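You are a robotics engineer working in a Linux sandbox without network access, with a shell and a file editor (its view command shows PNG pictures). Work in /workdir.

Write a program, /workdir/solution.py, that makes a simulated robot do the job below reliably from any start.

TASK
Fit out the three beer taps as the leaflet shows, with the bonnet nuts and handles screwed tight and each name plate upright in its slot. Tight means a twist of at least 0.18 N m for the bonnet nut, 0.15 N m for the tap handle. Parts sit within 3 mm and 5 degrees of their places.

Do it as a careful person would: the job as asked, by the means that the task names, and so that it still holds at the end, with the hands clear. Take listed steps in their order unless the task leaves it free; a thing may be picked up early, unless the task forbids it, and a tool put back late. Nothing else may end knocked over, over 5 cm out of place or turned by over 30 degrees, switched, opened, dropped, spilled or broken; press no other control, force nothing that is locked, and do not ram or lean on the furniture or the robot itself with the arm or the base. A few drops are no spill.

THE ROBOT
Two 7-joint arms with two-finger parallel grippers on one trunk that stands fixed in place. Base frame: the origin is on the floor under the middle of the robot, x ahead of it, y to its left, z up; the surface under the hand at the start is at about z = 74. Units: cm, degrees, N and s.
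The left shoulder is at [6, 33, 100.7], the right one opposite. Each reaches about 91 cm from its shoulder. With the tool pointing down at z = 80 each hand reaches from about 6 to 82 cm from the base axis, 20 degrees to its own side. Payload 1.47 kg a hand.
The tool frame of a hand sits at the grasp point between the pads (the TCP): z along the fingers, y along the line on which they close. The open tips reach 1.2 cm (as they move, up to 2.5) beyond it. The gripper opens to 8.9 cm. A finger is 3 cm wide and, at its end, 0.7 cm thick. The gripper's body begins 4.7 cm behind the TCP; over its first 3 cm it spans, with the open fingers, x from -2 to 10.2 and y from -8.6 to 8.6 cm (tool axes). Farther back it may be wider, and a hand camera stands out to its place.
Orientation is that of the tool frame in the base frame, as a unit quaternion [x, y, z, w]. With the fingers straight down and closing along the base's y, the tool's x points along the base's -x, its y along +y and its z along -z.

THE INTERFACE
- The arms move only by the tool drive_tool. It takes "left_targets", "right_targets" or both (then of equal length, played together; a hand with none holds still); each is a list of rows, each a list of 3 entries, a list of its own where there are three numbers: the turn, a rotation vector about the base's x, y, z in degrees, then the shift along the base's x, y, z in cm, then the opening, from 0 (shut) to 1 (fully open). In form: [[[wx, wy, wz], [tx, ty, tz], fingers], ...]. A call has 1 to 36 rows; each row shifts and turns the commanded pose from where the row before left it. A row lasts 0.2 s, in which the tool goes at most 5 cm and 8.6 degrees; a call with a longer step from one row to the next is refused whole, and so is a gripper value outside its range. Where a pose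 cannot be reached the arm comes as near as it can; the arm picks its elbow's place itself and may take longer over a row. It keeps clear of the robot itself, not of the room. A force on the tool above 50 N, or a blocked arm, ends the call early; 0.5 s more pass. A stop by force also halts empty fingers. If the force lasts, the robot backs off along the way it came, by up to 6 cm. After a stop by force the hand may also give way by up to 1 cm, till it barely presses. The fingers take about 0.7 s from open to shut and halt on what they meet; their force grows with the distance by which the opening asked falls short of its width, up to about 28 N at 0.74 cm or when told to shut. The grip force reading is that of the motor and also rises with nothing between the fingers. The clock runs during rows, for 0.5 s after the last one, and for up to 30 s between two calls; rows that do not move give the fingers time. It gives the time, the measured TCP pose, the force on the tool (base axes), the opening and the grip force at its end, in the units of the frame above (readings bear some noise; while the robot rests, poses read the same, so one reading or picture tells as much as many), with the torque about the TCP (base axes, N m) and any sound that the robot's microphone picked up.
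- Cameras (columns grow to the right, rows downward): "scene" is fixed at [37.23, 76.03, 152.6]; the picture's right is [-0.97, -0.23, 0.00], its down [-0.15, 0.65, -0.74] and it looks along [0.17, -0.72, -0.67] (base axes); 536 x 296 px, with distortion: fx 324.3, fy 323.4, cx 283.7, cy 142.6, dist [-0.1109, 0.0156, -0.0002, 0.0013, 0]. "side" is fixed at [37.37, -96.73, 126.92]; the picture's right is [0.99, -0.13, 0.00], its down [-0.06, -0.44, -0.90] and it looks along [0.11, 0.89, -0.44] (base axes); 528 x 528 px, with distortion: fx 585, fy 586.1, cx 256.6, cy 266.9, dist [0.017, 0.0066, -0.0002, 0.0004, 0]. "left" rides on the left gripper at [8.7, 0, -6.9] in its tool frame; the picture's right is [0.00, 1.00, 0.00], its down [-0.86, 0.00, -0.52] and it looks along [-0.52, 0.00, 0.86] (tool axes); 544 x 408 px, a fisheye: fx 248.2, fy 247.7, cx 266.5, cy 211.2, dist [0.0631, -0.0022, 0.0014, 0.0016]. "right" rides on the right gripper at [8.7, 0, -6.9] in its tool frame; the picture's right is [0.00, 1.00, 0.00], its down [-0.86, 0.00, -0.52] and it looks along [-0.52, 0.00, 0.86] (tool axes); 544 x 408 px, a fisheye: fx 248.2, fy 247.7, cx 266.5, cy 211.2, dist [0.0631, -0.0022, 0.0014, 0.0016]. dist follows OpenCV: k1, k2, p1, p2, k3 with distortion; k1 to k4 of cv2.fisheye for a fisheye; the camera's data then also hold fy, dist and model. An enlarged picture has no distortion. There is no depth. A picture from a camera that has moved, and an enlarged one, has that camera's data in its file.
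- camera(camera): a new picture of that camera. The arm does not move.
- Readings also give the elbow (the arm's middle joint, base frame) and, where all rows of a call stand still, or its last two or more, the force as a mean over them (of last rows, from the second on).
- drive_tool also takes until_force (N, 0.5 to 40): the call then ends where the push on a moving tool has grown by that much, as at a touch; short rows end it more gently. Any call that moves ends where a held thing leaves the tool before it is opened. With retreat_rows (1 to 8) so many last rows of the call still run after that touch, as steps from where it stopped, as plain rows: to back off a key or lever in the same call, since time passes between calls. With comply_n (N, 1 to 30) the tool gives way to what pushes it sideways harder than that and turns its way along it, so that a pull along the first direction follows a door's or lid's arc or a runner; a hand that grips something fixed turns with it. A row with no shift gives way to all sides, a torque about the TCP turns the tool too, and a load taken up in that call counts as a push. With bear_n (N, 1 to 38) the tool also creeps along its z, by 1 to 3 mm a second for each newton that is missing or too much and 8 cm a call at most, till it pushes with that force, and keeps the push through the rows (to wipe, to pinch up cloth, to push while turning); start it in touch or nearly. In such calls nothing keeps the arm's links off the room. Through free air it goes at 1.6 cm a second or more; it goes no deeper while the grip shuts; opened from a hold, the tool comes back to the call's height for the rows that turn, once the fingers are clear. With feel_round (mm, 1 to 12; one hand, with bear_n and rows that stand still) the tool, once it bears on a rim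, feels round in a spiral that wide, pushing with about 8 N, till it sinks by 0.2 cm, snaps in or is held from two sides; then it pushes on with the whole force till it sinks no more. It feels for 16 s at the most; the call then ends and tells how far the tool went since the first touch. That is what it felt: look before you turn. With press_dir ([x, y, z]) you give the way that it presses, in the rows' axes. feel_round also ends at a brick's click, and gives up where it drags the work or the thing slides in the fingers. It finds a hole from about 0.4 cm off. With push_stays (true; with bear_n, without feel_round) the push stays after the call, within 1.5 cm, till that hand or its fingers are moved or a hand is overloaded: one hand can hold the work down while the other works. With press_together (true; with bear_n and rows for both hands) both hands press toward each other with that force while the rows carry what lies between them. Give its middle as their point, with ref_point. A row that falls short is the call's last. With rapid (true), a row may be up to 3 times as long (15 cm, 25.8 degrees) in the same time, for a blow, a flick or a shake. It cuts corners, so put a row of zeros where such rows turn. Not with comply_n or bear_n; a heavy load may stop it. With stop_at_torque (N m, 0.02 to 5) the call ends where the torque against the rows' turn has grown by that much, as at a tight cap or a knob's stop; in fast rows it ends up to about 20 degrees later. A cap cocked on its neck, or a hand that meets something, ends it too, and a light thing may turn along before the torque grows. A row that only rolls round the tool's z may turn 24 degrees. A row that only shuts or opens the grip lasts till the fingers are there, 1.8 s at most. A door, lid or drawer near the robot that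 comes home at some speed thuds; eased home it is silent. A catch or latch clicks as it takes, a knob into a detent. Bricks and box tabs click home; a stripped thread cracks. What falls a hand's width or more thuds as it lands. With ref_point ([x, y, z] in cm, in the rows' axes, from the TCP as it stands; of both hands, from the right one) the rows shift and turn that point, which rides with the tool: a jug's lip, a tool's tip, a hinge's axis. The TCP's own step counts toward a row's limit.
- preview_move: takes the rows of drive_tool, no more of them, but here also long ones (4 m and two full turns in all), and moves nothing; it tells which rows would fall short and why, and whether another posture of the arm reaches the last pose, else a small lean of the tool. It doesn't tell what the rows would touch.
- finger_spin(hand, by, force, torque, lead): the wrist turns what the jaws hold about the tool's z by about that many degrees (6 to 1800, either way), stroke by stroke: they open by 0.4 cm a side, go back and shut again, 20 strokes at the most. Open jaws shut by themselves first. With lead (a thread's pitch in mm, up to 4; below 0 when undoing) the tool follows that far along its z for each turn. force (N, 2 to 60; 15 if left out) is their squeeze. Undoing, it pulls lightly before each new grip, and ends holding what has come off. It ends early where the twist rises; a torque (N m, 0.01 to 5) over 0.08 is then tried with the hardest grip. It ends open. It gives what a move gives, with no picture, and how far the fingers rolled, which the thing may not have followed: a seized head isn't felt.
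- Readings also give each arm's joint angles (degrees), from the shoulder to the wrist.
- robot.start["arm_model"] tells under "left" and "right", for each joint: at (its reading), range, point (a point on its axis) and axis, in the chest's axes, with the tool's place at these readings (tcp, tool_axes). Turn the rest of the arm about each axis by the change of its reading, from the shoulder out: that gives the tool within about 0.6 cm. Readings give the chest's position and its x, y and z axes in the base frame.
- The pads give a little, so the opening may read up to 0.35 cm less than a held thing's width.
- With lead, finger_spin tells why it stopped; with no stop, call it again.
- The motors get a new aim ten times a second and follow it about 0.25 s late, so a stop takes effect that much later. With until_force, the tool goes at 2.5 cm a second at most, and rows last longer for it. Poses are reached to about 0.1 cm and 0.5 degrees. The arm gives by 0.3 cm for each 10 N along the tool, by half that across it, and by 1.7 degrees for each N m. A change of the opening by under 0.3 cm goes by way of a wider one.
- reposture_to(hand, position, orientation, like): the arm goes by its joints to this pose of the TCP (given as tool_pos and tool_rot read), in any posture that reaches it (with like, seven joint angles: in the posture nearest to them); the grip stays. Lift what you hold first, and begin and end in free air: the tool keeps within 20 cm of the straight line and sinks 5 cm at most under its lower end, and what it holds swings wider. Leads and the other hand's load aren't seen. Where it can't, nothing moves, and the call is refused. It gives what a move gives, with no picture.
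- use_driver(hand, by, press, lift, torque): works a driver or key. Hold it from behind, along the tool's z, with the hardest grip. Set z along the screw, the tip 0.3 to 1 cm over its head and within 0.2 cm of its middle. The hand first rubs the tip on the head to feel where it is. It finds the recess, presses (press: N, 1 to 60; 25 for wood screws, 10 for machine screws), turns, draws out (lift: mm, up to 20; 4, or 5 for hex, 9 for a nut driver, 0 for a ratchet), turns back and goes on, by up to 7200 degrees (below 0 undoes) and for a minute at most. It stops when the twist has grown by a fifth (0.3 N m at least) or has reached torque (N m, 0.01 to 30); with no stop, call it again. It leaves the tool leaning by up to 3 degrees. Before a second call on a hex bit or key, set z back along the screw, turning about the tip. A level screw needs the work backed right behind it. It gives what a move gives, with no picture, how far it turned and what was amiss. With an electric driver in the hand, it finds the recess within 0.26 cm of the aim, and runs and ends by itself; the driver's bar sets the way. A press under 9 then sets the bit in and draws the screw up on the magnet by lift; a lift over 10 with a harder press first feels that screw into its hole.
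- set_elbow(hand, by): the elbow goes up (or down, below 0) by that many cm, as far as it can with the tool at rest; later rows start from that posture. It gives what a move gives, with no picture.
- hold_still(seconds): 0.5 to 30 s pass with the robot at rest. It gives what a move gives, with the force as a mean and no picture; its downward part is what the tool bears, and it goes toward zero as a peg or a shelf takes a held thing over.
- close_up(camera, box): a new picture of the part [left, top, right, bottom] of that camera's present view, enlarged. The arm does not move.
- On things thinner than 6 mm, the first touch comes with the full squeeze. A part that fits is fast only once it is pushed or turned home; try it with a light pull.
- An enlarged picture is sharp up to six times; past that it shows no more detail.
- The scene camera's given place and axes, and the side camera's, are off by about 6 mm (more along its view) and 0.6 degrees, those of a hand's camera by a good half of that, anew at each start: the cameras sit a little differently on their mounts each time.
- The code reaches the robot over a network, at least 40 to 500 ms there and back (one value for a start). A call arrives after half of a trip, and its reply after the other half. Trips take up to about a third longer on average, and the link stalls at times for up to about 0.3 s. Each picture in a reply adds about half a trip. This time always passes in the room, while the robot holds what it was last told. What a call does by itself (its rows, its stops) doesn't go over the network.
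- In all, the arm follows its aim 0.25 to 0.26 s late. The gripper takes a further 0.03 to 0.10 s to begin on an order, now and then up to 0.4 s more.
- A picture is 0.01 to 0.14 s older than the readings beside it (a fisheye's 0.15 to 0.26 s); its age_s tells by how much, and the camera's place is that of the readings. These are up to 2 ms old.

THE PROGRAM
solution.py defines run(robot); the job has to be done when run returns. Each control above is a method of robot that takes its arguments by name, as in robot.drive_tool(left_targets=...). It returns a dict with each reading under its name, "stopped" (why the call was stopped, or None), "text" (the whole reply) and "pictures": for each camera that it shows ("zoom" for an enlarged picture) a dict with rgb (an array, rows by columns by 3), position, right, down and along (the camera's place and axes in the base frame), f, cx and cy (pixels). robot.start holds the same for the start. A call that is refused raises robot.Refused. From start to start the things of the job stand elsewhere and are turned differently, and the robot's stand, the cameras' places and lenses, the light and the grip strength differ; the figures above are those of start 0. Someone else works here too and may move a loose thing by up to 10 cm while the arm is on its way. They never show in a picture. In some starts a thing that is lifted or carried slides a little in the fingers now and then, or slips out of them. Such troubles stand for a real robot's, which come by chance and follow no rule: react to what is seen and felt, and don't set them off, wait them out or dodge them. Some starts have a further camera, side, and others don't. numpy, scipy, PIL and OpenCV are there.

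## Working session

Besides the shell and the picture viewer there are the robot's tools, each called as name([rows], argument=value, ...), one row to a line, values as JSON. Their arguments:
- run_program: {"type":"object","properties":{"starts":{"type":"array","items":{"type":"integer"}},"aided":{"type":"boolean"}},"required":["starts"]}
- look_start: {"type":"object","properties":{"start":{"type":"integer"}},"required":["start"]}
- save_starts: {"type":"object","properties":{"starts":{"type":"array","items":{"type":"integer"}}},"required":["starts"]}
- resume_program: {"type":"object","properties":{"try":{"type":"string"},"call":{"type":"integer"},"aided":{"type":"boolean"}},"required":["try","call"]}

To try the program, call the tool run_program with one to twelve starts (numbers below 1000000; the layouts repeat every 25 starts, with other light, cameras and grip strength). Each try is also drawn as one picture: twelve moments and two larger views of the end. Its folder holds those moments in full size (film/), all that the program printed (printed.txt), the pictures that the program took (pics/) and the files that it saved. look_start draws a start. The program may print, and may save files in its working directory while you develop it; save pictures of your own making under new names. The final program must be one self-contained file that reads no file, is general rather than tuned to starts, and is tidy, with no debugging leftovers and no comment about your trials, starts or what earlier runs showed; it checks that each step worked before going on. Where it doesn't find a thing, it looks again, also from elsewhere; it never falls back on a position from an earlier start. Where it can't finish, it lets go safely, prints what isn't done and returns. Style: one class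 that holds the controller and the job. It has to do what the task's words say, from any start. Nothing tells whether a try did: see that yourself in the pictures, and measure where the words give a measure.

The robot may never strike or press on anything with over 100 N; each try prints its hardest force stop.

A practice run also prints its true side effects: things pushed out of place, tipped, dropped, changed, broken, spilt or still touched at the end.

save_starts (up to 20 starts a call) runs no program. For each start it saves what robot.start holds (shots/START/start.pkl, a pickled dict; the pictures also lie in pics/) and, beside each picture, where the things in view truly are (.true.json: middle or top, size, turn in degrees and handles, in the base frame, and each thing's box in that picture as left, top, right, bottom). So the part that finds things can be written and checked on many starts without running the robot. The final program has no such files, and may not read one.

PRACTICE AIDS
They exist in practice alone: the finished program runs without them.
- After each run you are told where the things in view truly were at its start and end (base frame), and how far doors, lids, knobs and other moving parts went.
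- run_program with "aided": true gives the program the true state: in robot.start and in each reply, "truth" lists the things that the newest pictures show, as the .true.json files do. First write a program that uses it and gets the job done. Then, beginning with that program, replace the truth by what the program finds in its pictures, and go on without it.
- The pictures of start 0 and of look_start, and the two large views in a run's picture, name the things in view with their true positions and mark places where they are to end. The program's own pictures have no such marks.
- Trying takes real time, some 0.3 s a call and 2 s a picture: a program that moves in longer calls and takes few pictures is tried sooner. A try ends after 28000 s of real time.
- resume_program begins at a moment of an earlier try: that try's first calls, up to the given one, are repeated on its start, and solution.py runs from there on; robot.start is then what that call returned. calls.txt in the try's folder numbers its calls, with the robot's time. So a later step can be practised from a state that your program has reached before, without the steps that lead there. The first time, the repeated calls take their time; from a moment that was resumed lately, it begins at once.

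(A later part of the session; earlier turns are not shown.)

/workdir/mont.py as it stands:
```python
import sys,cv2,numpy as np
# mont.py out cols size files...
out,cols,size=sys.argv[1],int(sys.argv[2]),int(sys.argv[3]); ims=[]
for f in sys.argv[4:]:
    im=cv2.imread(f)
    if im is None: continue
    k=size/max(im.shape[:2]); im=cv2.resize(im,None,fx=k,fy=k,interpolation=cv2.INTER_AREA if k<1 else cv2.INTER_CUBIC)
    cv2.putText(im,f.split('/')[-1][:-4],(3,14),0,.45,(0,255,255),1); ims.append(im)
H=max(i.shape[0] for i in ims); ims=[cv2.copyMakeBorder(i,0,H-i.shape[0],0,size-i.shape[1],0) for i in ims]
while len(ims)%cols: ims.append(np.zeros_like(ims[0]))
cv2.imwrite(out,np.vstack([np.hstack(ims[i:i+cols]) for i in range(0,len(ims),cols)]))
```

run_program(starts=[175,176,177,178,179,180,181,182,183,184,185,186])

```text
start 175: the program ran to its end; ended at 1371 s after 545 calls; force stops 0; side effects: none; picture: runs/039_start175/film.png
truly, at the start (base frame, cm): slotted oak rail middle [43.5, 1.8, 74.8], turned -89.0 degrees; ball washer middle [53.8, -11.1, 74.4], turned -88.0 degrees; lever collar middle [52.8, 6.4, 74.5], turned -14.0 degrees; name plate middle [67.0, -36.0, 77.6], turned -90.0 degrees; ball washer middle [50.5, 1.0, 74.4], turned -127.0 degrees; lever collar middle [65.6, 23.2, 74.5], turned -19.0 degrees; name plate middle [57.0, -26.0, 77.6], turned -90.0 degrees; ball washer middle [55.6, 20.5, 74.4], turned 120.0 degrees; lever collar middle [35.4, 13.1, 74.5], turned -86.0 degrees; name plate middle [62.0, -31.0, 77.6], turned -90.0 degrees; bonnet nut middle [36.6, 3.0, 75.0], turned 18.0 degrees; tap handle middle [65.7, 37.0, 79.6], turned 131.0 degrees; bonnet nut middle [48.6, -20.6, 75.0], turned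 21.0 degrees; tap handle middle [67.8, 31.0, 79.6], turned -98.0 degrees; bonnet nut middle [62.5, -48.8, 75.0], turned 9.0 degrees; tap handle middle [49.9, 29.8, 78.7], turned 33.0 degrees
truly, at the end (base frame, cm): slotted oak rail middle [64.7, 1.1, 84.8], turned -90.0 degrees; ball washer middle [56.8, -8.9, 83.2], turned -93.0 degrees; lever collar middle [56.8, -8.9, 84.5], turned -14.0 degrees; name plate middle [64.7, 11.1, 87.0], turned 90.0 degrees; ball washer middle [50.6, 1.0, 74.4], turned 121.0 degrees; lever collar middle [56.7, 11.0, 84.5], turned -19.0 degrees; name plate middle [64.8, 1.0, 87.0], turned -90.0 degrees; ball washer middle [56.8, 11.1, 83.2], turned 122.0 degrees; lever collar middle [56.7, 1.0, 84.5], turned -86.0 degrees; name plate middle [64.8, -8.9, 87.0], turned -90.0 degrees; bonnet nut middle [56.8, 11.0, 83.0], turned -5.0 degrees; tap handle middle [56.8, 11.0, 89.8], turned 115.0 degrees; bonnet nut middle [56.8, 1.0, 83.0], turned 15.0 degrees; tap handle middle [56.8, 1.0, 89.8], turned -143.0 degrees; bonnet nut middle [56.8, -9.0, 83.0], turned -10.0 degrees; tap handle middle [56.8, -9.0, 89.8], turned 16.0 degrees

start 176: the program ran to its end; ended at 1280 s after 542 calls; force stops 0; side effects: none; picture: runs/039_start176/film.png
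truly, at the start (base frame, cm): slotted oak rail middle [39.8, -22.3, 74.8], turned -98.0 degrees; ball washer middle [42.7, 1.6, 74.4], turned -61.0 degrees; lever collar middle [38.6, 7.4, 74.5], turned 121.0 degrees; name plate middle [67.0, -51.0, 77.6], turned -90.0 degrees; ball washer middle [50.9, -16.1, 74.4], turned 178.0 degrees; lever collar middle [43.3, 24.2, 74.5], turned -64.0 degrees; name plate middle [57.0, -41.0, 77.6], turned -90.0 degrees; ball washer middle [51.8, -4.3, 74.4], turned 39.0 degrees; lever collar middle [47.5, 14.5, 74.5], turned 105.0 degrees; name plate middle [62.0, -46.0, 77.6], turned -90.0 degrees; bonnet nut middle [49.6, -51.8, 75.0], turned 57.0 degrees; tap handle middle [48.3, 20.1, 78.7], turned -180.0 degrees; bonnet nut middle [42.7, -55.7, 75.0], turned -6.0 degrees; tap handle middle [38.0, 13.8, 78.7], turned -30.0 degrees; bonnet nut middle [62.7, -62.2, 75.0], turned 159.0 degrees; tap handle middle [68.8, 7.5, 75.3], turned 139.0 degrees
truly, at the end (base frame, cm): slotted oak rail middle [64.7, -14.0, 84.8], turned -90.0 degrees; ball washer middle [56.8, -3.9, 83.2], turned -64.0 degrees; lever collar middle [56.8, -23.9, 84.5], turned 122.0 degrees; name plate middle [64.7, -4.0, 87.0], turned -90.0 degrees; ball washer middle [56.9, -24.0, 83.2], turned 179.0 degrees; lever collar middle [56.8, -3.9, 84.5], turned -49.0 degrees; name plate middle [64.7, -14.1, 87.0], turned -90.0 degrees; ball washer middle [56.8, -14.0, 83.2], turned 40.0 degrees; lever collar middle [56.8, -14.0, 84.5], turned 99.0 degrees; name plate middle [64.6, -24.0, 87.0], turned -90.0 degrees; bonnet nut middle [56.8, -4.0, 83.0], turned 38.0 degrees; tap handle middle [56.8, -4.0, 89.8], turned 149.0 degrees; bonnet nut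 middle [56.8, -14.0, 83.0], turned -27.0 degrees; tap handle middle [56.8, -14.0, 89.8], turned -47.0 degrees; bonnet nut middle [56.8, -24.0, 83.0], turned 136.0 degrees; tap handle middle [56.8, -24.0, 89.8], turned -110.0 degrees

start 177: the program ran to its end; ended at 1126 s after 499 calls; force stops 0; side effects: none; picture: runs/039_start177/film.png
truly, at the start (base frame, cm): slotted oak rail middle [38.1, 12.7, 74.8], turned -86.0 degrees; ball washer middle [53.5, 16.7, 74.4], turned -32.0 degrees; lever collar middle [45.6, 23.8, 74.5], turned 59.0 degrees; name plate middle [62.0, -26.0, 77.6], turned -90.0 degrees; ball washer middle [45.9, 45.6, 74.4], turned 69.0 degrees; lever collar middle [31.4, 9.1, 74.5], turned -89.0 degrees; name plate middle [52.0, -16.0, 77.6], turned -90.0 degrees; ball washer middle [49.5, 33.9, 74.4], turned -179.0 degrees; lever collar middle [59.6, 53.2, 74.5], turned -30.0 degrees; name plate middle [57.0, -21.0, 77.6], turned -90.0 degrees; bonnet nut middle [61.8, -37.4, 75.0], turned -154.0 degrees; tap handle middle [41.4, 36.4, 78.7], turned -78.0 degrees; bonnet nut middle [40.9, -20.9, 75.0], turned -94.0 degrees; tap handle middle [43.5, 50.5, 78.7], turned -1.0 degrees; bonnet nut middle [77.3, -14.5, 75.0], turned 175.0 degrees; tap handle middle [30.6, 35.6, 78.7], turned -108.0 degrees
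truly, at the end (base frame, cm): slotted oak rail middle [59.7, 11.0, 84.8], turned -90.0 degrees; ball washer middle [51.8, 1.0, 83.2], turned -34.0 degrees; lever collar middle [51.8, 11.1, 84.5], turned 60.0 degrees; name plate middle [59.7, 21.1, 87.0], turned -90.0 degrees; ball washer middle [51.8, 21.1, 83.2], turned 68.0 degrees; lever collar middle [51.8, 1.1, 84.5], turned -92.0 degrees; name plate middle [59.8, 11.0, 87.0], turned -90.0 degrees; ball washer middle [51.9, 11.0, 83.2], turned -179.0 degrees; lever collar middle [51.9, 21.0, 84.5], turned -30.0 degrees; name plate middle [59.7, 1.0, 87.0], turned -91.0 degrees; bonnet nut middle [51.8, 1.0, 83.0], turned -175.0 degrees; tap handle middle [51.8, 21.0, 89.8], turned -96.0 degrees; bonnet nut middle [51.8, 11.0, 83.0], turned -114.0 degrees; tap handle middle [51.8, 11.0, 89.8], turned -17.0 degrees; bonnet nut middle [51.8, 21.0, 83.0], turned 135.0 degrees; tap handle middle [51.8, 1.0, 89.8], turned -124.0 degrees

start 178: the program ran to its end; ended at 1254 s after 535 calls; force stops 0; side effects: none; picture: runs/039_start178/film.png
truly, at the start (base frame, cm): slotted oak rail middle [44.7, 2.6, 74.8], turned 85.0 degrees; ball washer middle [35.7, 17.9, 74.4], turned -17.0 degrees; name plate middle [67.0, -31.0, 77.6], turned -90.0 degrees; ball washer middle [55.1, 36.5, 74.4], turned -61.0 degrees; lever collar middle [52.1, -0.3, 74.5], turned 110.0 degrees; name plate middle [57.0, -21.0, 77.6], turned -90.0 degrees; ball washer middle [45.2, 41.0, 74.4], turned 89.0 degrees; lever collar middle [52.3, 19.1, 74.5], turned 180.0 degrees; name plate middle [62.0, -26.0, 77.6], turned -90.0 degrees; bonnet nut middle [49.0, -18.4, 75.0], turned 41.0 degrees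; tap handle middle [48.0, 25.7, 78.7], turned -3.0 degrees; bonnet nut middle [57.9, -36.5, 75.0], turned -33.0 degrees; tap handle middle [41.6, 29.6, 78.7], turned 64.0 degrees; bonnet nut middle [36.4, -9.7, 75.0], turned -34.0 degrees; tap handle middle [47.9, 34.5, 78.7], turned -164.0 degrees
truly, at the end (base frame, cm): slotted oak rail middle [64.7, 6.1, 84.8], turned 90.0 degrees; ball washer middle [56.7, -4.0, 83.2], turned -16.0 degrees; lever collar middle [56.9, 6.0, 84.5], turned 172.0 degrees; name plate middle [64.7, 16.1, 87.0], turned -89.0 degrees; ball washer middle [56.8, 6.0, 83.2], turned -62.0 degrees; lever collar middle [56.8, -4.0, 84.5], turned 106.0 degrees; name plate middle [64.7, 6.0, 87.0], turned -90.0 degrees; ball washer middle [56.7, 16.0, 83.2], turned 89.0 degrees; lever collar middle [56.8, 16.0, 84.5], turned 179.0 degrees; name plate middle [64.7, -4.0, 87.0], turned -90.0 degrees; bonnet nut middle [56.8, 6.0, 83.0], turned 19.0 degrees; tap handle middle [56.8, 16.0, 89.8], turned -25.0 degrees; bonnet nut middle [56.8, -4.0, 83.0], turned -56.0 degrees; tap handle middle [56.8, 6.0, 89.8], turned 46.0 degrees; bonnet nut middle [56.8, 16.0, 83.0], turned -58.0 degrees; tap handle middle [56.8, -4.0, 89.8], turned 179.0 degrees

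start 179: the program ran to its end; ended at 1191 s after 523 calls; force stops 0; side effects: none; picture: runs/039_start179/film.png
truly, at the start (base frame, cm): slotted oak rail middle [47.0, 4.8, 74.8], turned -88.0 degrees; ball washer middle [46.4, 30.1, 74.4], turned -121.0 degrees; lever collar middle [38.6, -13.6, 74.5], turned 90.0 degrees; name plate middle [67.0, -36.0, 77.6], turned -90.0 degrees; ball washer middle [45.8, 33.9, 74.4], turned 93.0 degrees; lever collar middle [46.1, 43.6, 74.5], turned 170.0 degrees; name plate middle [57.0, -26.0, 77.6], turned -90.0 degrees; ball washer middle [59.1, 17.6, 74.4], turned 134.0 degrees; lever collar middle [35.6, 17.1, 74.5], turned 81.0 degrees; name plate middle [62.0, -31.0, 77.6], turned -90.0 degrees; bonnet nut middle [50.4, -40.4, 75.0], turned -161.0 degrees; tap handle middle [67.4, 46.0, 78.7], turned 85.0 degrees; bonnet nut middle [78.1, -1.2, 75.0], turned 10.0 degrees; tap handle middle [50.9, 36.9, 78.7], turned 51.0 degrees; bonnet nut middle [51.3, -20.0, 75.0], turned -173.0 degrees; tap handle middle [56.2, 30.6, 79.6], turned -143.0 degrees
truly, at the end (base frame, cm): slotted oak rail middle [64.7, 1.1, 84.8], turned -90.0 degrees; ball washer middle [56.7, 1.0, 83.2], turned -123.0 degrees; lever collar middle [56.8, -9.0, 84.5], turned 90.0 degrees; name plate middle [64.8, 11.1, 87.0], turned 90.0 degrees; ball washer middle [56.9, 11.0, 83.2], turned 93.0 degrees; lever collar middle [56.8, 11.1, 84.5], turned 169.0 degrees; name plate middle [64.7, 1.0, 87.0], turned -90.0 degrees; ball washer middle [56.8, -8.9, 83.2], turned 169.0 degrees; lever collar middle [56.8, 0.9, 84.5], turned 92.0 degrees; name plate middle [64.7, -9.0, 87.0], turned -90.0 degrees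; bonnet nut middle [56.8, -9.0, 83.0], turned 178.0 degrees; tap handle middle [56.8, 11.0, 89.8], turned 61.0 degrees; bonnet nut middle [56.8, 11.0, 83.0], turned -12.0 degrees; tap handle middle [56.8, 1.0, 89.8], turned 32.0 degrees; bonnet nut middle [56.8, 1.0, 83.0], turned 164.0 degrees; tap handle middle [56.8, -9.0, 89.8], turned -160.0 degrees

start 180: the program ran to its end; ended at 1542 s after 634 calls; force stops 0; side effects: none; picture: runs/039_start180/film.png
truly, at the start (base frame, cm): slotted oak rail middle [40.0, -0.7, 74.8], turned -87.0 degrees; ball washer middle [58.6, -5.0, 74.4], turned 140.0 degrees; lever collar middle [67.6, 49.6, 74.5], turned 32.0 degrees; name plate middle [67.0, -36.0, 77.6], turned -90.0 degrees; ball washer middle [60.9, 4.4, 74.4], turned 57.0 degrees; lever collar middle [70.1, 41.0, 74.5], turned 102.0 degrees; name plate middle [57.0, -26.0, 77.6], turned -90.0 degrees; ball washer middle [47.6, 24.4, 74.4], turned -15.0 degrees; lever collar middle [38.6, 29.0, 74.5], turned 39.0 degrees; name plate middle [62.0, -31.0, 77.6], turned -90.0 degrees; bonnet nut middle [48.5, -20.6, 75.0], turned 15.0 degrees; tap handle middle [44.7, 33.5, 78.7], turned -123.0 degrees; bonnet nut middle [43.9, -29.6, 75.0], turned 0.0 degrees; tap handle middle [69.0, 10.9, 78.7], turned -150.0 degrees; bonnet nut middle [83.9, -31.5, 75.0], turned -145.0 degrees; tap handle middle [48.8, 14.4, 78.7], turned 103.0 degrees
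truly, at the end (base frame, cm): slotted oak rail middle [64.6, 1.1, 84.8], turned -90.0 degrees; lever collar middle [56.8, 11.0, 84.5], turned 23.0 degrees; name plate middle [64.7, 11.1, 87.0], turned 90.0 degrees; ball washer middle [56.7, 1.1, 83.2], turned 57.0 degrees; lever collar middle [56.7, 1.0, 84.5], turned 102.0 degrees; name plate middle [64.7, 1.0, 87.0], turned -90.0 degrees; ball washer middle [56.9, 11.0, 83.2], turned -15.0 degrees; lever collar middle [56.9, -9.0, 84.5], turned 39.0 degrees; name plate middle [64.7, -8.9, 87.0], turned -90.0 degrees; bonnet nut middle [56.8, 11.0, 83.0], turned -6.0 degrees; tap handle middle [56.8, 11.0, 89.8], turned -140.0 degrees; bonnet nut middle [56.8, 1.0, 83.0], turned -21.0 degrees; tap handle middle [56.8, 1.0, 89.8], turned -168.0 degrees; bonnet nut middle [56.8, -9.0, 83.0], turned 177.0 degrees; tap handle middle [56.8, -9.0, 89.8], turned 86.0 degrees

start 181: the program ran to its end; ended at 1250 s after 519 calls; force stops 0; side effects: none; picture: runs/039_start181/film.png
truly, at the start (base frame, cm): slotted oak rail middle [35.8, 5.4, 74.8], turned 83.0 degrees; ball washer middle [46.8, 38.6, 74.4], turned -99.0 degrees; lever collar middle [44.4, 44.6, 74.5], turned -46.0 degrees; name plate middle [62.0, -36.0, 77.6], turned -90.0 degrees; ball washer middle [56.0, 23.4, 74.4], turned 76.0 degrees; lever collar middle [39.2, 33.8, 74.5], turned 36.0 degrees; name plate middle [52.0, -26.0, 77.6], turned -90.0 degrees; ball washer middle [42.6, 28.7, 74.4], turned 40.0 degrees; lever collar middle [47.9, 51.1, 74.5], turned -46.0 degrees; name plate middle [57.0, -31.0, 77.6], turned -90.0 degrees; bonnet nut middle [71.4, -19.8, 75.0], turned 110.0 degrees; tap handle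 middle [31.3, 29.2, 78.7], turned 71.0 degrees; bonnet nut middle [47.8, -19.0, 75.0], turned 10.0 degrees; tap handle middle [35.9, 36.8, 78.7], turned 10.0 degrees; bonnet nut middle [79.4, -23.5, 75.0], turned -151.0 degrees; tap handle middle [57.8, 40.6, 79.6], turned 28.0 degrees
truly, at the end (base frame, cm): slotted oak rail middle [59.7, 0.9, 84.8], turned 90.0 degrees; ball washer middle [51.7, 11.0, 83.2], turned -94.0 degrees; lever collar middle [51.8, 1.1, 84.5], turned -47.0 degrees; name plate middle [59.7, 11.0, 87.0], turned -90.0 degrees; ball washer middle [51.8, -8.9, 83.2], turned 76.0 degrees; lever collar middle [51.8, -9.1, 84.5], turned 35.0 degrees; name plate middle [59.7, 1.0, 87.0], turned -90.0 degrees; ball washer middle [51.8, 1.0, 83.2], turned 62.0 degrees; lever collar middle [51.7, 11.0, 84.5], turned -50.0 degrees; name plate middle [59.5, -9.1, 87.0], turned -90.0 degrees; bonnet nut middle [51.8, 1.0, 83.0], turned 87.0 degrees; tap handle middle [51.8, 11.0, 89.8], turned 51.0 degrees; bonnet nut middle [51.8, 11.0, 83.0], turned -9.0 degrees; tap handle middle [51.8, 1.0, 89.8], turned -6.0 degrees; bonnet nut middle [51.8, -9.0, 83.0], turned -173.0 degrees; tap handle middle [51.8, -9.0, 89.8], turned 12.0 degrees

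start 182: the program ran to its end; ended at 1386 s after 558 calls; force stops 0; side effects: none; picture: runs/039_start182/film.png
truly, at the start (base frame, cm): slotted oak rail middle [33.5, 8.4, 74.8], turned -90.0 degrees; ball washer middle [25.9, -5.2, 74.4], turned 163.0 degrees; lever collar middle [37.6, 35.1, 74.5], turned -132.0 degrees; name plate middle [57.0, -36.0, 77.6], turned -90.0 degrees; ball washer middle [33.9, 41.6, 74.4], turned -47.0 degrees; lever collar middle [54.4, 23.3, 74.5], turned -124.0 degrees; name plate middle [47.0, -26.0, 77.6], turned -90.0 degrees; ball washer middle [36.7, 29.4, 74.4], turned -58.0 degrees; lever collar middle [39.5, 9.2, 74.5], turned -142.0 degrees; name plate middle [52.0, -31.0, 77.6], turned -90.0 degrees; bonnet nut middle [33.3, -14.1, 75.0], turned 160.0 degrees; tap handle middle [52.2, 45.8, 75.2], turned 175.0 degrees; bonnet nut middle [25.0, 7.8, 75.0], turned -134.0 degrees; tap handle middle [45.7, 7.6, 78.7], turned -116.0 degrees; bonnet nut middle [52.6, -41.4, 75.0], turned 18.0 degrees; tap handle middle [26.4, 18.4, 78.7], turned -152.0 degrees
truly, at the end (base frame, cm): slotted oak rail middle [54.8, 1.1, 84.8], turned -90.0 degrees; ball washer middle [46.8, -8.9, 83.2], turned 163.0 degrees; lever collar middle [46.7, 11.0, 84.5], turned -132.0 degrees; name plate middle [54.8, 11.0, 87.0], turned -90.0 degrees; ball washer middle [46.7, 11.0, 83.2], turned -49.0 degrees; lever collar middle [46.8, 1.0, 84.5], turned -125.0 degrees; name plate middle [54.9, 1.1, 87.0], turned -90.0 degrees; ball washer middle [46.7, 1.0, 83.2], turned -57.0 degrees; lever collar middle [46.9, -8.9, 84.5], turned -141.0 degrees; name plate middle [54.8, -8.9, 87.0], turned -90.0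 degrees; bonnet nut middle [46.8, 1.0, 83.0], turned 138.0 degrees; tap handle middle [46.8, 11.0, 89.8], turned 122.0 degrees; bonnet nut middle [46.8, 11.0, 83.0], turned -155.0 degrees; tap handle middle [46.8, 1.0, 89.8], turned 167.0 degrees; bonnet nut middle [46.8, -9.0, 83.0], turned -6.0 degrees; tap handle middle [46.8, -9.0, 89.8], turned -169.0 degrees

start 183: the program ran to its end; ended at 1243 s after 570 calls; force stops 0; side effects: none; picture: runs/039_start183/film.png
truly, at the start (base frame, cm): slotted oak rail middle [39.3, 9.7, 74.8], turned -96.0 degrees; ball washer middle [39.7, 44.9, 74.4], turned 147.0 degrees; lever collar middle [30.4, 5.3, 74.5], turned 140.0 degrees; name plate middle [62.0, -26.0, 77.6], turned -90.0 degrees; ball washer middle [28.9, 16.2, 74.4], turned 104.0 degrees; lever collar middle [47.4, 24.4, 74.5], turned 127.0 degrees; name plate middle [52.0, -16.0, 77.6], turned -90.0 degrees; ball washer middle [46.5, 28.6, 74.4], turned 127.0 degrees; lever collar middle [38.9, 32.7, 74.5], turned -91.0 degrees; name plate middle [57.0, -21.0, 77.6], turned -90.0 degrees; bonnet nut middle [55.6, -34.8, 75.0], turned 96.0 degrees; tap handle middle [55.1, 43.9, 79.6], turned 168.0 degrees; bonnet nut middle [45.9, -19.4, 75.0], turned -70.0 degrees; tap handle middle [31.1, 21.7, 78.7], turned 99.0 degrees; bonnet nut middle [81.5, -8.2, 75.0], turned -111.0 degrees; tap handle middle [47.2, 16.8, 78.7], turned -71.0 degrees
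truly, at the end (base frame, cm): slotted oak rail middle [59.7, 11.0, 84.8], turned -90.0 degrees; ball washer middle [51.8, 21.0, 83.2], turned 145.0 degrees; lever collar middle [51.7, 1.1, 84.5], turned 141.0 degrees; name plate middle [59.8, 20.9, 87.0], turned -90.0 degrees; ball washer middle [51.9, 1.0, 83.2], turned 104.0 degrees; lever collar middle [51.8, 11.1, 84.5], turned 127.0 degrees; name plate middle [59.7, 11.0, 87.0], turned -90.0 degrees; ball washer middle [51.7, 11.0, 83.2], turned 118.0 degrees; lever collar middle [51.8, 21.0, 84.5], turned -90.0 degrees; name plate middle [59.6, 0.9, 87.0], turned -90.0 degrees; bonnet nut middle [51.8, 1.0, 83.0], turned 57.0 degrees; tap handle middle [51.8, 21.0, 89.8], turned 147.0 degrees; bonnet nut middle [51.8, 11.0, 83.0], turned -79.0 degrees; tap handle middle [51.8, 11.0, 89.8], turned 82.0 degrees; bonnet nut middle [51.8, 21.0, 83.0], turned -133.0 degrees; tap handle middle [51.8, 1.0, 89.8], turned -87.0 degrees

start 184: the program ran to its end; ended at 1330 s after 546 calls; force stops 0; side effects: none; picture: runs/039_start184/film.png
truly, at the start (base frame, cm): slotted oak rail middle [34.5, 4.6, 74.8], turned 78.0 degrees; ball washer middle [29.9, 25.1, 74.4], turned -173.0 degrees; lever collar middle [48.3, 12.6, 74.5], turned 159.0 degrees; name plate middle [57.0, -31.0, 77.6], turned -90.0 degrees; ball washer middle [44.9, 34.6, 74.4], turned -124.0 degrees; lever collar middle [39.8, 41.3, 74.5], turned 136.0 degrees; name plate middle [47.0, -21.0, 77.6], turned -90.0 degrees; ball washer middle [36.2, 35.9, 74.4], turned 51.0 degrees; lever collar middle [24.3, 14.7, 74.5], turned -98.0 degrees; name plate middle [52.0, -26.0, 77.6], turned -90.0 degrees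; bonnet nut middle [46.2, -11.3, 75.0], turned -102.0 degrees; tap handle middle [47.4, 24.2, 78.7], turned 41.0 degrees; bonnet nut middle [71.4, -7.9, 75.0], turned 89.0 degrees; tap handle middle [49.2, 2.7, 78.7], turned 151.0 degrees; bonnet nut middle [29.5, -17.1, 75.0], turned -172.0 degrees; tap handle middle [29.8, 36.1, 78.7], turned -157.0 degrees
truly, at the end (base frame, cm): slotted oak rail middle [54.7, 6.0, 84.8], turned 90.0 degrees; ball washer middle [46.9, -3.9, 83.2], turned -173.0 degrees; lever collar middle [46.8, -3.9, 84.5], turned 155.0 degrees; name plate middle [54.8, 16.1, 87.0], turned -90.0 degrees; ball washer middle [46.8, 6.0, 83.2], turned -124.0 degrees; lever collar middle [46.8, 16.1, 84.5], turned 136.0 degrees; name plate middle [54.7, 6.0, 87.0], turned -90.0 degrees; ball washer middle [46.9, 16.1, 83.2], turned 51.0 degrees; lever collar middle [46.8, 6.0, 84.5], turned -96.0 degrees; name plate middle [54.7, -4.0, 87.0], turned -90.0 degrees; bonnet nut middle [46.8, 6.0, 83.0], turned -122.0 degrees; tap handle middle [46.8, 16.0, 89.8], turned 20.0 degrees; bonnet nut middle [46.8, 16.0, 83.0], turned 68.0 degrees; tap handle middle [46.8, 6.0, 89.8], turned 135.0 degrees; bonnet nut middle [46.8, -4.0, 83.0], turned 163.0 degrees; tap handle middle [46.8, -4.0, 89.8], turned -173.0 degrees

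start 185: the program ran to its end; ended at 1520 s after 660 calls; force stops 0; side effects: none; picture: runs/039_start185/film.png
truly, at the start (base frame, cm): slotted oak rail middle [68.0, 1.9, 74.8], turned 89.0 degrees; ball washer middle [61.6, -4.0, 74.4], turned -26.0 degrees; lever collar middle [45.5, 24.2, 74.5], turned 31.0 degrees; name plate middle [77.0, -41.0, 77.6], turned -90.0 degrees; ball washer middle [56.5, 18.2, 74.4], turned 132.0 degrees; lever collar middle [55.3, 12.0, 74.5], turned -13.0 degrees; name plate middle [67.0, -31.0, 77.6], turned -90.0 degrees; ball washer middle [62.6, 23.5, 74.4], turned -153.0 degrees; lever collar middle [73.8, 47.4, 74.5], turned -127.0 degrees; name plate middle [72.0, -36.0, 77.6], turned -90.0 degrees; bonnet nut middle [57.2, -5.9, 75.0], turned -6.0 degrees; tap handle middle [67.9, 25.8, 76.1], turned 52.0 degrees; bonnet nut middle [53.6, -38.1, 75.0], turned 9.0 degrees; tap handle middle [77.4, 14.7, 78.7], turned -161.0 degrees; bonnet nut middle [64.0, -24.6, 75.0], turned 64.0 degrees; tap handle middle [79.4, 45.5, 75.2], turned 73.0 degrees
truly, at the end (base frame, cm): slotted oak rail middle [74.7, -4.0, 84.8], turned 90.0 degrees; ball washer middle [66.7, -4.0, 83.2], turned -27.0 degrees; lever collar middle [66.8, -3.9, 84.5], turned 31.0 degrees; name plate middle [74.7, 5.9, 87.0], turned -90.0 degrees; ball washer middle [66.8, -14.0, 83.2], turned 116.0 degrees; lever collar middle [66.8, -14.0, 84.5], turned -14.0 degrees; name plate middle [74.7, -4.0, 87.0], turned 90.0 degrees; ball washer middle [66.9, 6.0, 83.2], turned -153.0 degrees; lever collar middle [66.7, 6.0, 84.5], turned -126.0 degrees; name plate middle [74.6, -14.1, 87.0], turned -90.0 degrees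; bonnet nut middle [66.8, -14.0, 83.0], turned -27.0 degrees; tap handle middle [66.8, 6.0, 89.8], turned -104.0 degrees; bonnet nut middle [66.8, -4.0, 83.0], turned 1.0 degrees; tap handle middle [66.8, -4.0, 89.8], turned -178.0 degrees; bonnet nut middle [66.8, 6.0, 83.0], turned 56.0 degrees; tap handle middle [66.8, -14.0, 89.8], turned -12.0 degrees

start 186: the program ran to its end; ended at 1188 s after 513 calls; force stops 0; side effects: none; picture: runs/039_start186/film.png
truly, at the start (base frame, cm): slotted oak rail middle [46.0, -10.2, 74.8], turned -88.0 degrees; ball washer middle [53.6, 36.6, 74.4], turned 146.0 degrees; lever collar middle [41.0, 36.7, 74.5], turned -135.0 degrees; name plate middle [67.0, -36.0, 77.6], turned -90.0 degrees; ball washer middle [54.2, 52.2, 74.4], turned 146.0 degrees; lever collar middle [39.5, 8.7, 74.5], turned -3.0 degrees; name plate middle [57.0, -26.0, 77.6], turned -90.0 degrees; ball washer middle [65.0, 48.5, 74.4], turned 178.0 degrees; lever collar middle [53.1, 21.6, 74.5], turned -75.0 degrees; name plate middle [62.0, -31.0, 77.6], turned -90.0 degrees; bonnet nut middle [38.4, -14.8, 75.0], turned 163.0 degrees; tap handle middle [54.4, 5.0, 78.7], turned 134.0 degrees; bonnet nut middle [43.1, -40.9, 75.0], turned -80.0 degrees; tap handle middle [37.3, 25.3, 78.7], turned 74.0 degrees; bonnet nut middle [58.3, -18.3, 75.0], turned 174.0 degrees; tap handle middle [40.3, 32.0, 78.7], turned 7.0 degrees
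truly, at the end (base frame, cm): slotted oak rail middle [64.7, 1.0, 84.8], turned -90.0 degrees; ball washer middle [56.8, -9.0, 83.2], turned 146.0 degrees; lever collar middle [56.8, 11.0, 84.5], turned -137.0 degrees; name plate middle [64.6, 10.9, 87.0], turned 90.0 degrees; ball washer middle [56.7, 11.0, 83.2], turned 146.0 degrees; lever collar middle [56.8, -8.9, 84.5], turned -3.0 degrees; name plate middle [64.7, 1.0, 87.0], turned -90.0 degrees; ball washer middle [56.7, 1.0, 83.2], turned 178.0 degrees; lever collar middle [56.8, 1.1, 84.5], turned -71.0 degrees; name plate middle [64.7, -9.0, 87.0], turned -90.0 degrees; bonnet nut middle [56.8, 11.0, 83.0], turned 156.0 degrees; tap handle middle [56.8, 11.0, 89.8], turned 117.0 degrees; bonnet nut middle [56.8, -9.0, 83.0], turned -106.0 degrees; tap handle middle [56.8, 1.0, 89.8], turned 57.0 degrees; bonnet nut middle [56.8, 1.0, 83.0], turned 152.0 degrees; tap handle middle [56.8, -9.0, 89.8], turned -10.0 degrees
```

```bash
cd /workdir; cat runs/039_*/printed.txt; ls runs/039_start175 runs/039_start175/pics | grep -v json | tr '\n' ' '; echo; sed -n '100,104p' runs/039_start175/calls.txt | cut -c1-300; grep -nE "close_up|camera" runs/039_start175/calls.txt | awk '{printf "%s ", $1} END {print ""}' | cut -c1-900
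```

```text
runs/039_start175: calls.txt film film.png pics printed.txt solution.py  runs/039_start175/pics: 000_left.png 000_right.png 000_scene.png 000_side.png 006_left.png 009_left.png 011_left.png 014_left.png 018_right.png 020_right.png 023_right.png 025_right.png 029_zoom.png 033_zoom.png 037_zoom.png 045_zoom.png 049_zoom.png 053_zoom.png 056_zoom.png 066_zoom.png 072_zoom.png 077_zoom.png 081_zoom.png 094_zoom.png 098_zoom.png 100_zoom.png 111_zoom.png 116_zoom.png 119_zoom.png 127_zoom.png 132_zoom.png 134_zoom.png 143_zoom.png 148_zoom.png 153_zoom.png 161_zoom.png 166_zoom.png 171_zoom.png 181_zoom.png 188_zoom.png 190_zoom.png 192_zoom.png 199_zoom.png 201_zoom.png 208_zoom.png 210_zoom.png 218_zoom.png 221_zoom.png 230_zoom.png 236_zoom.png 240_zoom.png 248_zoom.png 255_zoom.png 297_zoom.png 300_zoom.png 307_zoom.png 314_zoom.png 316_zoom.png 323_zoom.png 364_zoom.png 366_zoom.png 374_zoom.png 379_zoom.png 417_zoom.png 420_zoom.png 429_zoom.png 434_zoom.png 436_zoom.png 444_zoom.png 450_zoom.png 454_zoom.png 461_zoom.png 466_zoom.png 469_zoom.png 477_zoom.png 484_zoom.png 512_zoom.png 514_zoom.png 521_zoom.png 526_zoom.png 553_zoom.png 555_zoom.png 563_zoom.png 570_zoom.png 599_zoom.png 
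100 244.7 s drive_tool
101 248.2 s drive_tool
102 248.5 s close_up
103 249.7 s drive_tool
104 253.1 s drive_tool
5:5 7:7 9:9 11:11 14:14 16:16 18:18 20:20 23:23 26:26 29:29 35:35 38:38 41:41 43:43 51:51 56:56 60:60 63:63 74:74 77:77 79:79 88:88 93:93 95:95 102:102 107:107 109:109 116:116 121:121 125:125 132:132 137:137 141:141 150:150 156:156 158:158 160:160 166:166 168:168 174:174 176:176 183:183 186:186 194:194 200:200 203:203 211:211 217:217 255:255 258:258 265:265 271:271 273:273 280:280 318:318 320:320 328:328 333:333 369:369 372:372 380:380 385:385 387:387 395:395 401:401 404:404 411:411 416:416 419:419 427:427 433:433 460:460 462:462 469:469 474:474 500:500 502:502 510:510 516:516 544:544 
```

```bash
cd /workdir; P=runs/039_start175/pics; python3 mont.py m.png 6 250 $(for n in 056 066 072 077 081 094 098 100 181 188 190 192 199 201 208 210 218 221 230 236 240 248 255 297 300 307 314 316 323 364; do echo $P/${n}_zoom.png; done)
```

```text
(no output)
```

View /workdir/m.png

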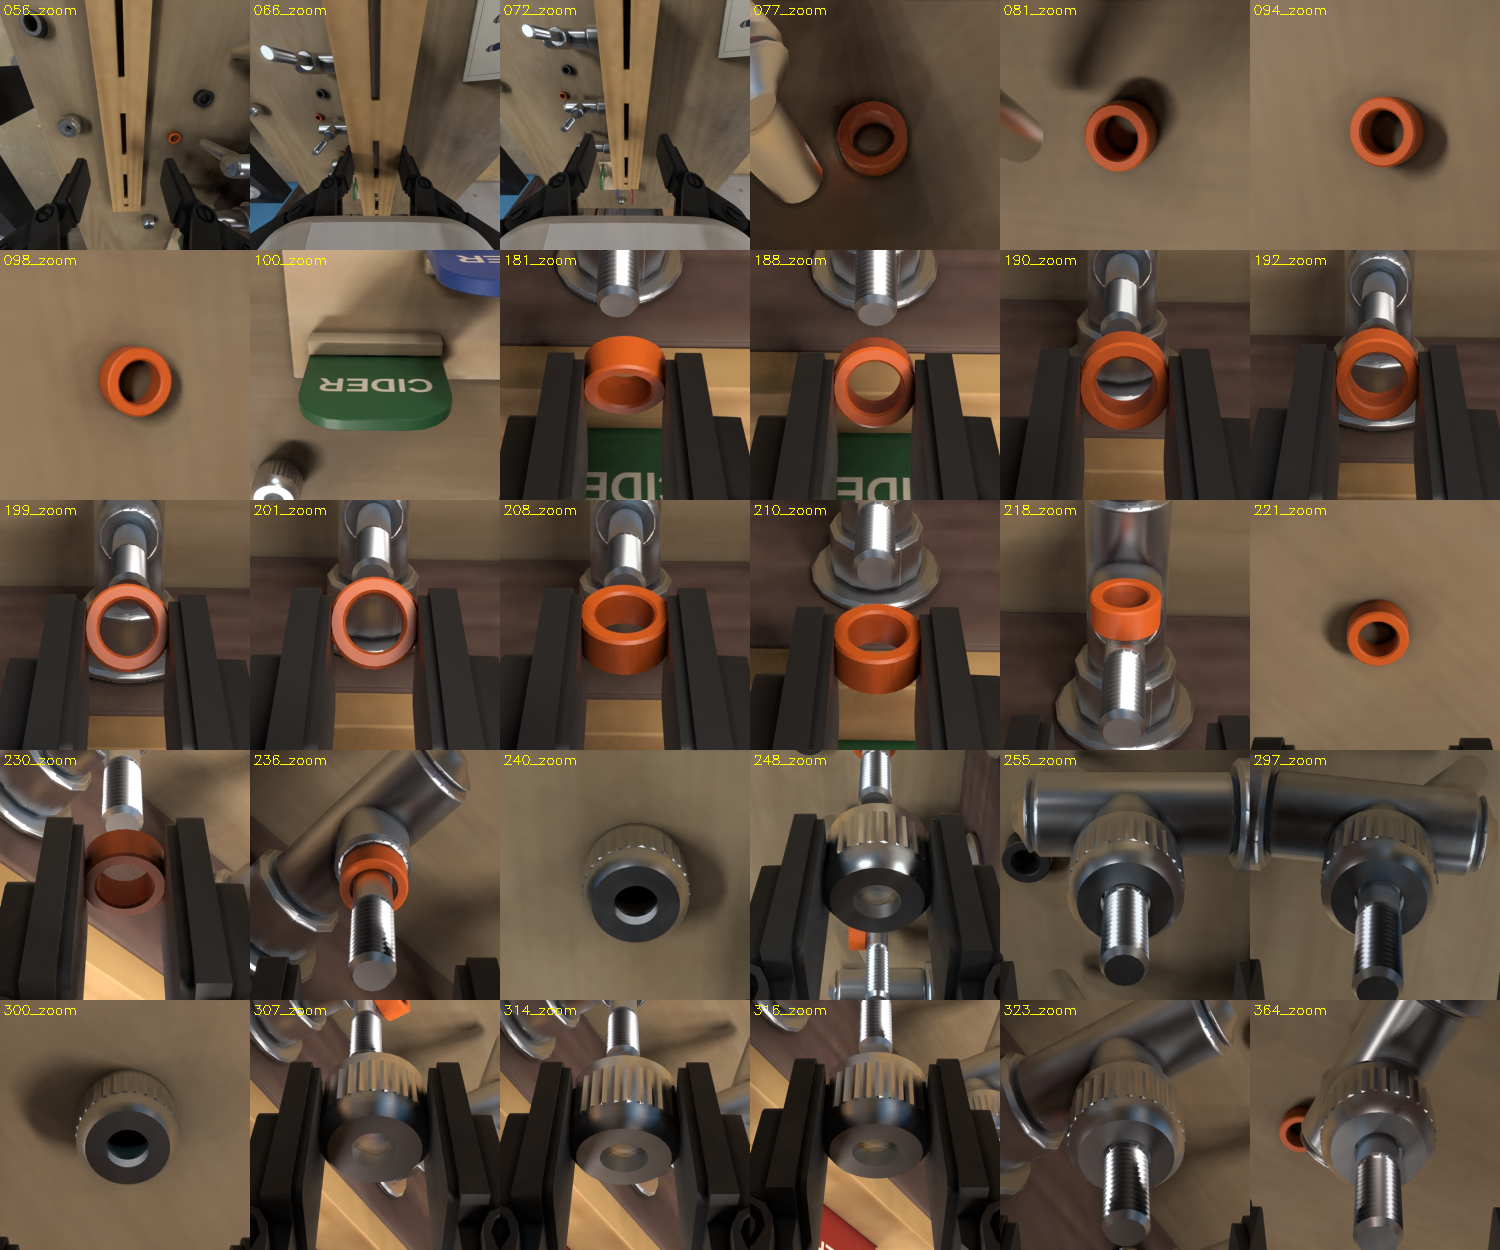

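```bash
cd /workdir; cat > orange.py <<'E'
import sys,glob,cv2,numpy as np,subprocess
fs=[]
for run in sys.argv[1:]:
    for f in sorted(glob.glob(run+'/pics/*_zoom.png'),key=lambda f:int(f.split('/')[-1].split('_')[0])):
        im=cv2.imread(f); h=cv2.cvtColor(im,cv2.COLOR_BGR2HSV); n=h.shape[0]; c=h[n//3:2*n//3,n//3:2*n//3]
        if ((c[...,0]>=4)&(c[...,0]<13)&(c[...,1]>150)).mean()>0.1: fs.append(f)
print(len(fs)); subprocess.run(['python3','mont.py','m.png','7','200']+fs)
E
python3 orange.py runs/039_start180; sed -n '/    def holds_on/,/    def backed/p;/    def fetch/,/    def let_go/p' job.py
```

```text
18
    def holds_on(self, part, anywhere):
        """The points by which a part may be held, each with a cost and the line across it on which the fingers close.

        With anywhere, those are added that only do for carrying."""
        hold, axes = Z * KINDS[part.kind].hold, part.pose[:3, :3]
        if part.kind == "rail":
            return [(abs(by) / 2, hold + Y * by, axes[:, 0]) for by in (0, 3, -3, 6, -6)]
        if part.kind == "plate":
            return [(0, hold, axes[:, 1])] + [(0.5, Z * BOXES["plate"][2], axes[:, 2])] * anywhere
        lying = self.stance(part) == 1
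        offsets = [0] + ([-1.5, -3, -4.5, -6.5] if lying else [1.2, 2.0]) * (part.kind == "handle" and anywhere)
        ends = [(2, Z * self.height(part.kind) / 2, axes[:, 2])] * (part.kind in RINGS and lying and anywhere)
        if not lying:
            return [(abs(by) / 2, hold + Z * by, None) for by in offsets]
        return ends + [(abs(by) / 2 + abs(roll) / 6, hold + Z * by, self.turn(axes[:, 2] * roll) @ self.unit(np.cross(Z, axes[:, 2])))
                       for by in offsets for roll in ((0, 9, -9, 17, -17) if part.kind == "handle" else (0,))]

    def grasps(self, part, holds):
        """Ways to take a part as it rests, as pairs of a cost and a tool pose."""
        kind, upright = KINDS[part.kind], self.stance(part) == 0
        lowest = self.part_cloud(part.kind, part.pose)[:, 2].min()
        asides = (0, 0.5, -0.5, 0.9, -0.9) if part.kind in RINGS or upright == (part.kind == "handle") else (0,)
        found = []
        for cost, hold, across in holds:
            anchor = self.carry(part.pose, hold)
            ground = self.grounded(anchor, part)[2]
            floor = max(ground, lowest - 0.1, anchor[2] - 1.5) + 0.14
            if upright:
                floor = max(lowest + kind.floor, ground + 0.14)
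            if across is None:
                turns = [self.turn(Z * yaw) for yaw in range(0, 360, 15)]
            elif abs(across[2]) < 0.5:
                yaw = np.degrees(np.arctan2(across[1], across[0]))
                turns = [self.turn(self.swing(across * [1, 1, 0], across)) @ self.turn(Z * (yaw + by)) for by in (90, -90)]
                floor += abs(across[2]) * (kind.width / 2 + SLACK)
            else:
                continue
            for pitch in (0, 15, -15, 30, -30, 45, -45, 55, -55, 65):
                level = self.grasp_pose(self.downward(0, pitch), kind.width, floor - anchor[2])
                for aside in asides:
                    pose = self.shifted(level, X * aside)
                    x, _, z = np.linalg.inv(pose)[:3, 3]
                    if aside == 0 or min(1.55 - abs(x), self.tip(kind.width) - z) > 0.25:
                        extra = abs(pitch) / 12 + (pitch < 0) + 2.5 * abs(aside)
                        found += [(cost + extra, self.pose(anchor, axes) @ pose) for axes in turns]
        return found

    def backed(self, pose, by):
    def fetch(self, part, target):
        """Take a part in a way that lets it be put on the target. Returns the hand, or None where there is no such way."""
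        plan = self.seize(part, lambda: self.transfers(part, target))
        if plan is None:
            return None
        if part.kind == "plate" and part.near is None:
            self.slots.append(part.pose)
        lifted = self.shifted(self.tool(plan.hand), plan.shift)
        if self.creep(plan.hand, lifted, force=12, step=1.0) or not self.holds(plan.hand):
            raise self.Setback("the %s did not come up" % part.kind)
        part.failed, part.not_at = [], []
        return plan.hand

    def seize(self, part, plans):
        """Shut the fingers on a part by the best of the plans, which are made anew if it has moved. Returns that plan, or None."""
        for _ in range(4):
            if part.pose is None:
                self.locate(part)
            plan = self.hover(plans(), KINDS[part.kind].width + SLACK)
            if plan is None:
                return None
            grasp = self.adjusted(plan.hand, part, plan.pose)
            if grasp is not None:
                part.failed.append(plan)
                self.take(plan.hand, part, grasp)
                return plan
        raise self.Setback("the %s could not be reached" % part.kind)

    def hover(self, plans, opening):
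        """Follow the first of the plans to which there is a way, and stop short of the part, in a posture fit for carrying it."""
        plans, again = itertools.tee(plans)
        for choice, count in ((plans, 12), (again, 3)):
            for plan in itertools.islice(choice, count):
                above = self.backed(plan.pose, HOVER)
                self.make_way(plan.hand)
                self.unwind(plan.hand)
                self.opening[plan.hand] = opening
                arrived = (choice is plans or self.reposture(plan.hand, above)) and self.go_to(plan.hand, above, plan.pose)
                if arrived and choice is plans and self.is_wound(plan.hand):
                    self.reposture(plan.hand, above)
                    arrived = self.go_to(plan.hand, above, plan.pose)
                if arrived:
                    return plan
        return None

    def adjusted(self, hand, part, pose):
        """The hovering hand's goal after a last look at the part, or None where it has to be planned anew."""
        known, inspected, part.inspected = part.pose, part.inspected, False
        if not (self.measure([self.portrait(hand, part)], part) or inspected):
            self.locate(part)
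            return None
        old, new = (self.carry(one, Z * KINDS[part.kind].hold) for one in (known, part.pose))
        pose = self.pose(new, self.turn(Z * self.turn_of(part.pose @ np.linalg.inv(known))[2])) @ self.pose(-old) @ pose
        gap = self.gaps(self.hand_cloud(self.opening[hand]), [pose], [lambda pose: pose], self.obstacles(without=[part]))[0]
        return pose if gap > 0.03 else None

    def approach(self, hand, part, goal):
        """From above a part, go along the fingers to the goal."""
        self.creep(hand, self.backed(goal, HOVER - 2.5))
        met = self.creep(hand, self.backed(goal, 0.5))
        if not met:
            self.settle(hand, goal, 0.1)
        if met or np.linalg.norm(self.tool(hand)[:3, 3] - goal[:3, 3]) > 0.35:
            self.creep(hand, self.backed(goal, HOVER), force=15)
            for other in self.parts if len(part.failed) > 1 else []:
                if other.pose is not None and np.linalg.norm(self.middle(other) - goal[:3, 3]) < 15:
                    other.doubted, other.inspected = True, False
            raise self.Setback("the fingers met something beside the %s" % part.kind)

    def take(self, hand, part, grasp):
        """From above a part: go down and shut the fingers on it."""
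        self.approach(hand, part, grasp)
        if np.ptp(self.part_cloud(part.kind, part.pose)[:, 2]) < 0.7 or part.kind == "washer" and grasp[2, 2] > -0.9:
            self.grip(hand, KINDS[part.kind].width + 0.6)
            self.creep(hand, self.shifted(grasp, -0.8 * Z), force=2.5, step=0.15)
        self.load[hand], part.in_hand = part, np.linalg.inv(self.tool(hand)) @ part.pose
        part.in_hand[1, 3] -= self.middle(part, part.in_hand)[1]
        part.width = self.width_at(part, grasp)
        self.grip(hand, 0)
        if not self.holds(hand):
            self.let_go(hand)
            if len(part.failed) > 2:
                self.rule_out(part)
            self.locate(part)
            raise self.Setback("the %s was not between the fingers" % part.kind)

    def width_at(self, part, grasp):
        """How wide a part is between the pads."""
        if part.kind != "handle":
            return self.height(part.kind) if abs(grasp[:3, 1] @ part.pose[:3, 2]) > 0.7 else KINDS[part.kind].width
        pads = self.carry(np.linalg.inv(part.pose) @ grasp, [[x, 0, z] for x in (-1.5, 1.5) for z in (0, 2.5)])[:, 2]
        return 2 * np.interp(np.linspace(pads.min(), pads.max()), *PROFILES["handle"][1:-1, ::-1].T).max()

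    def let_go(self, hand):
```

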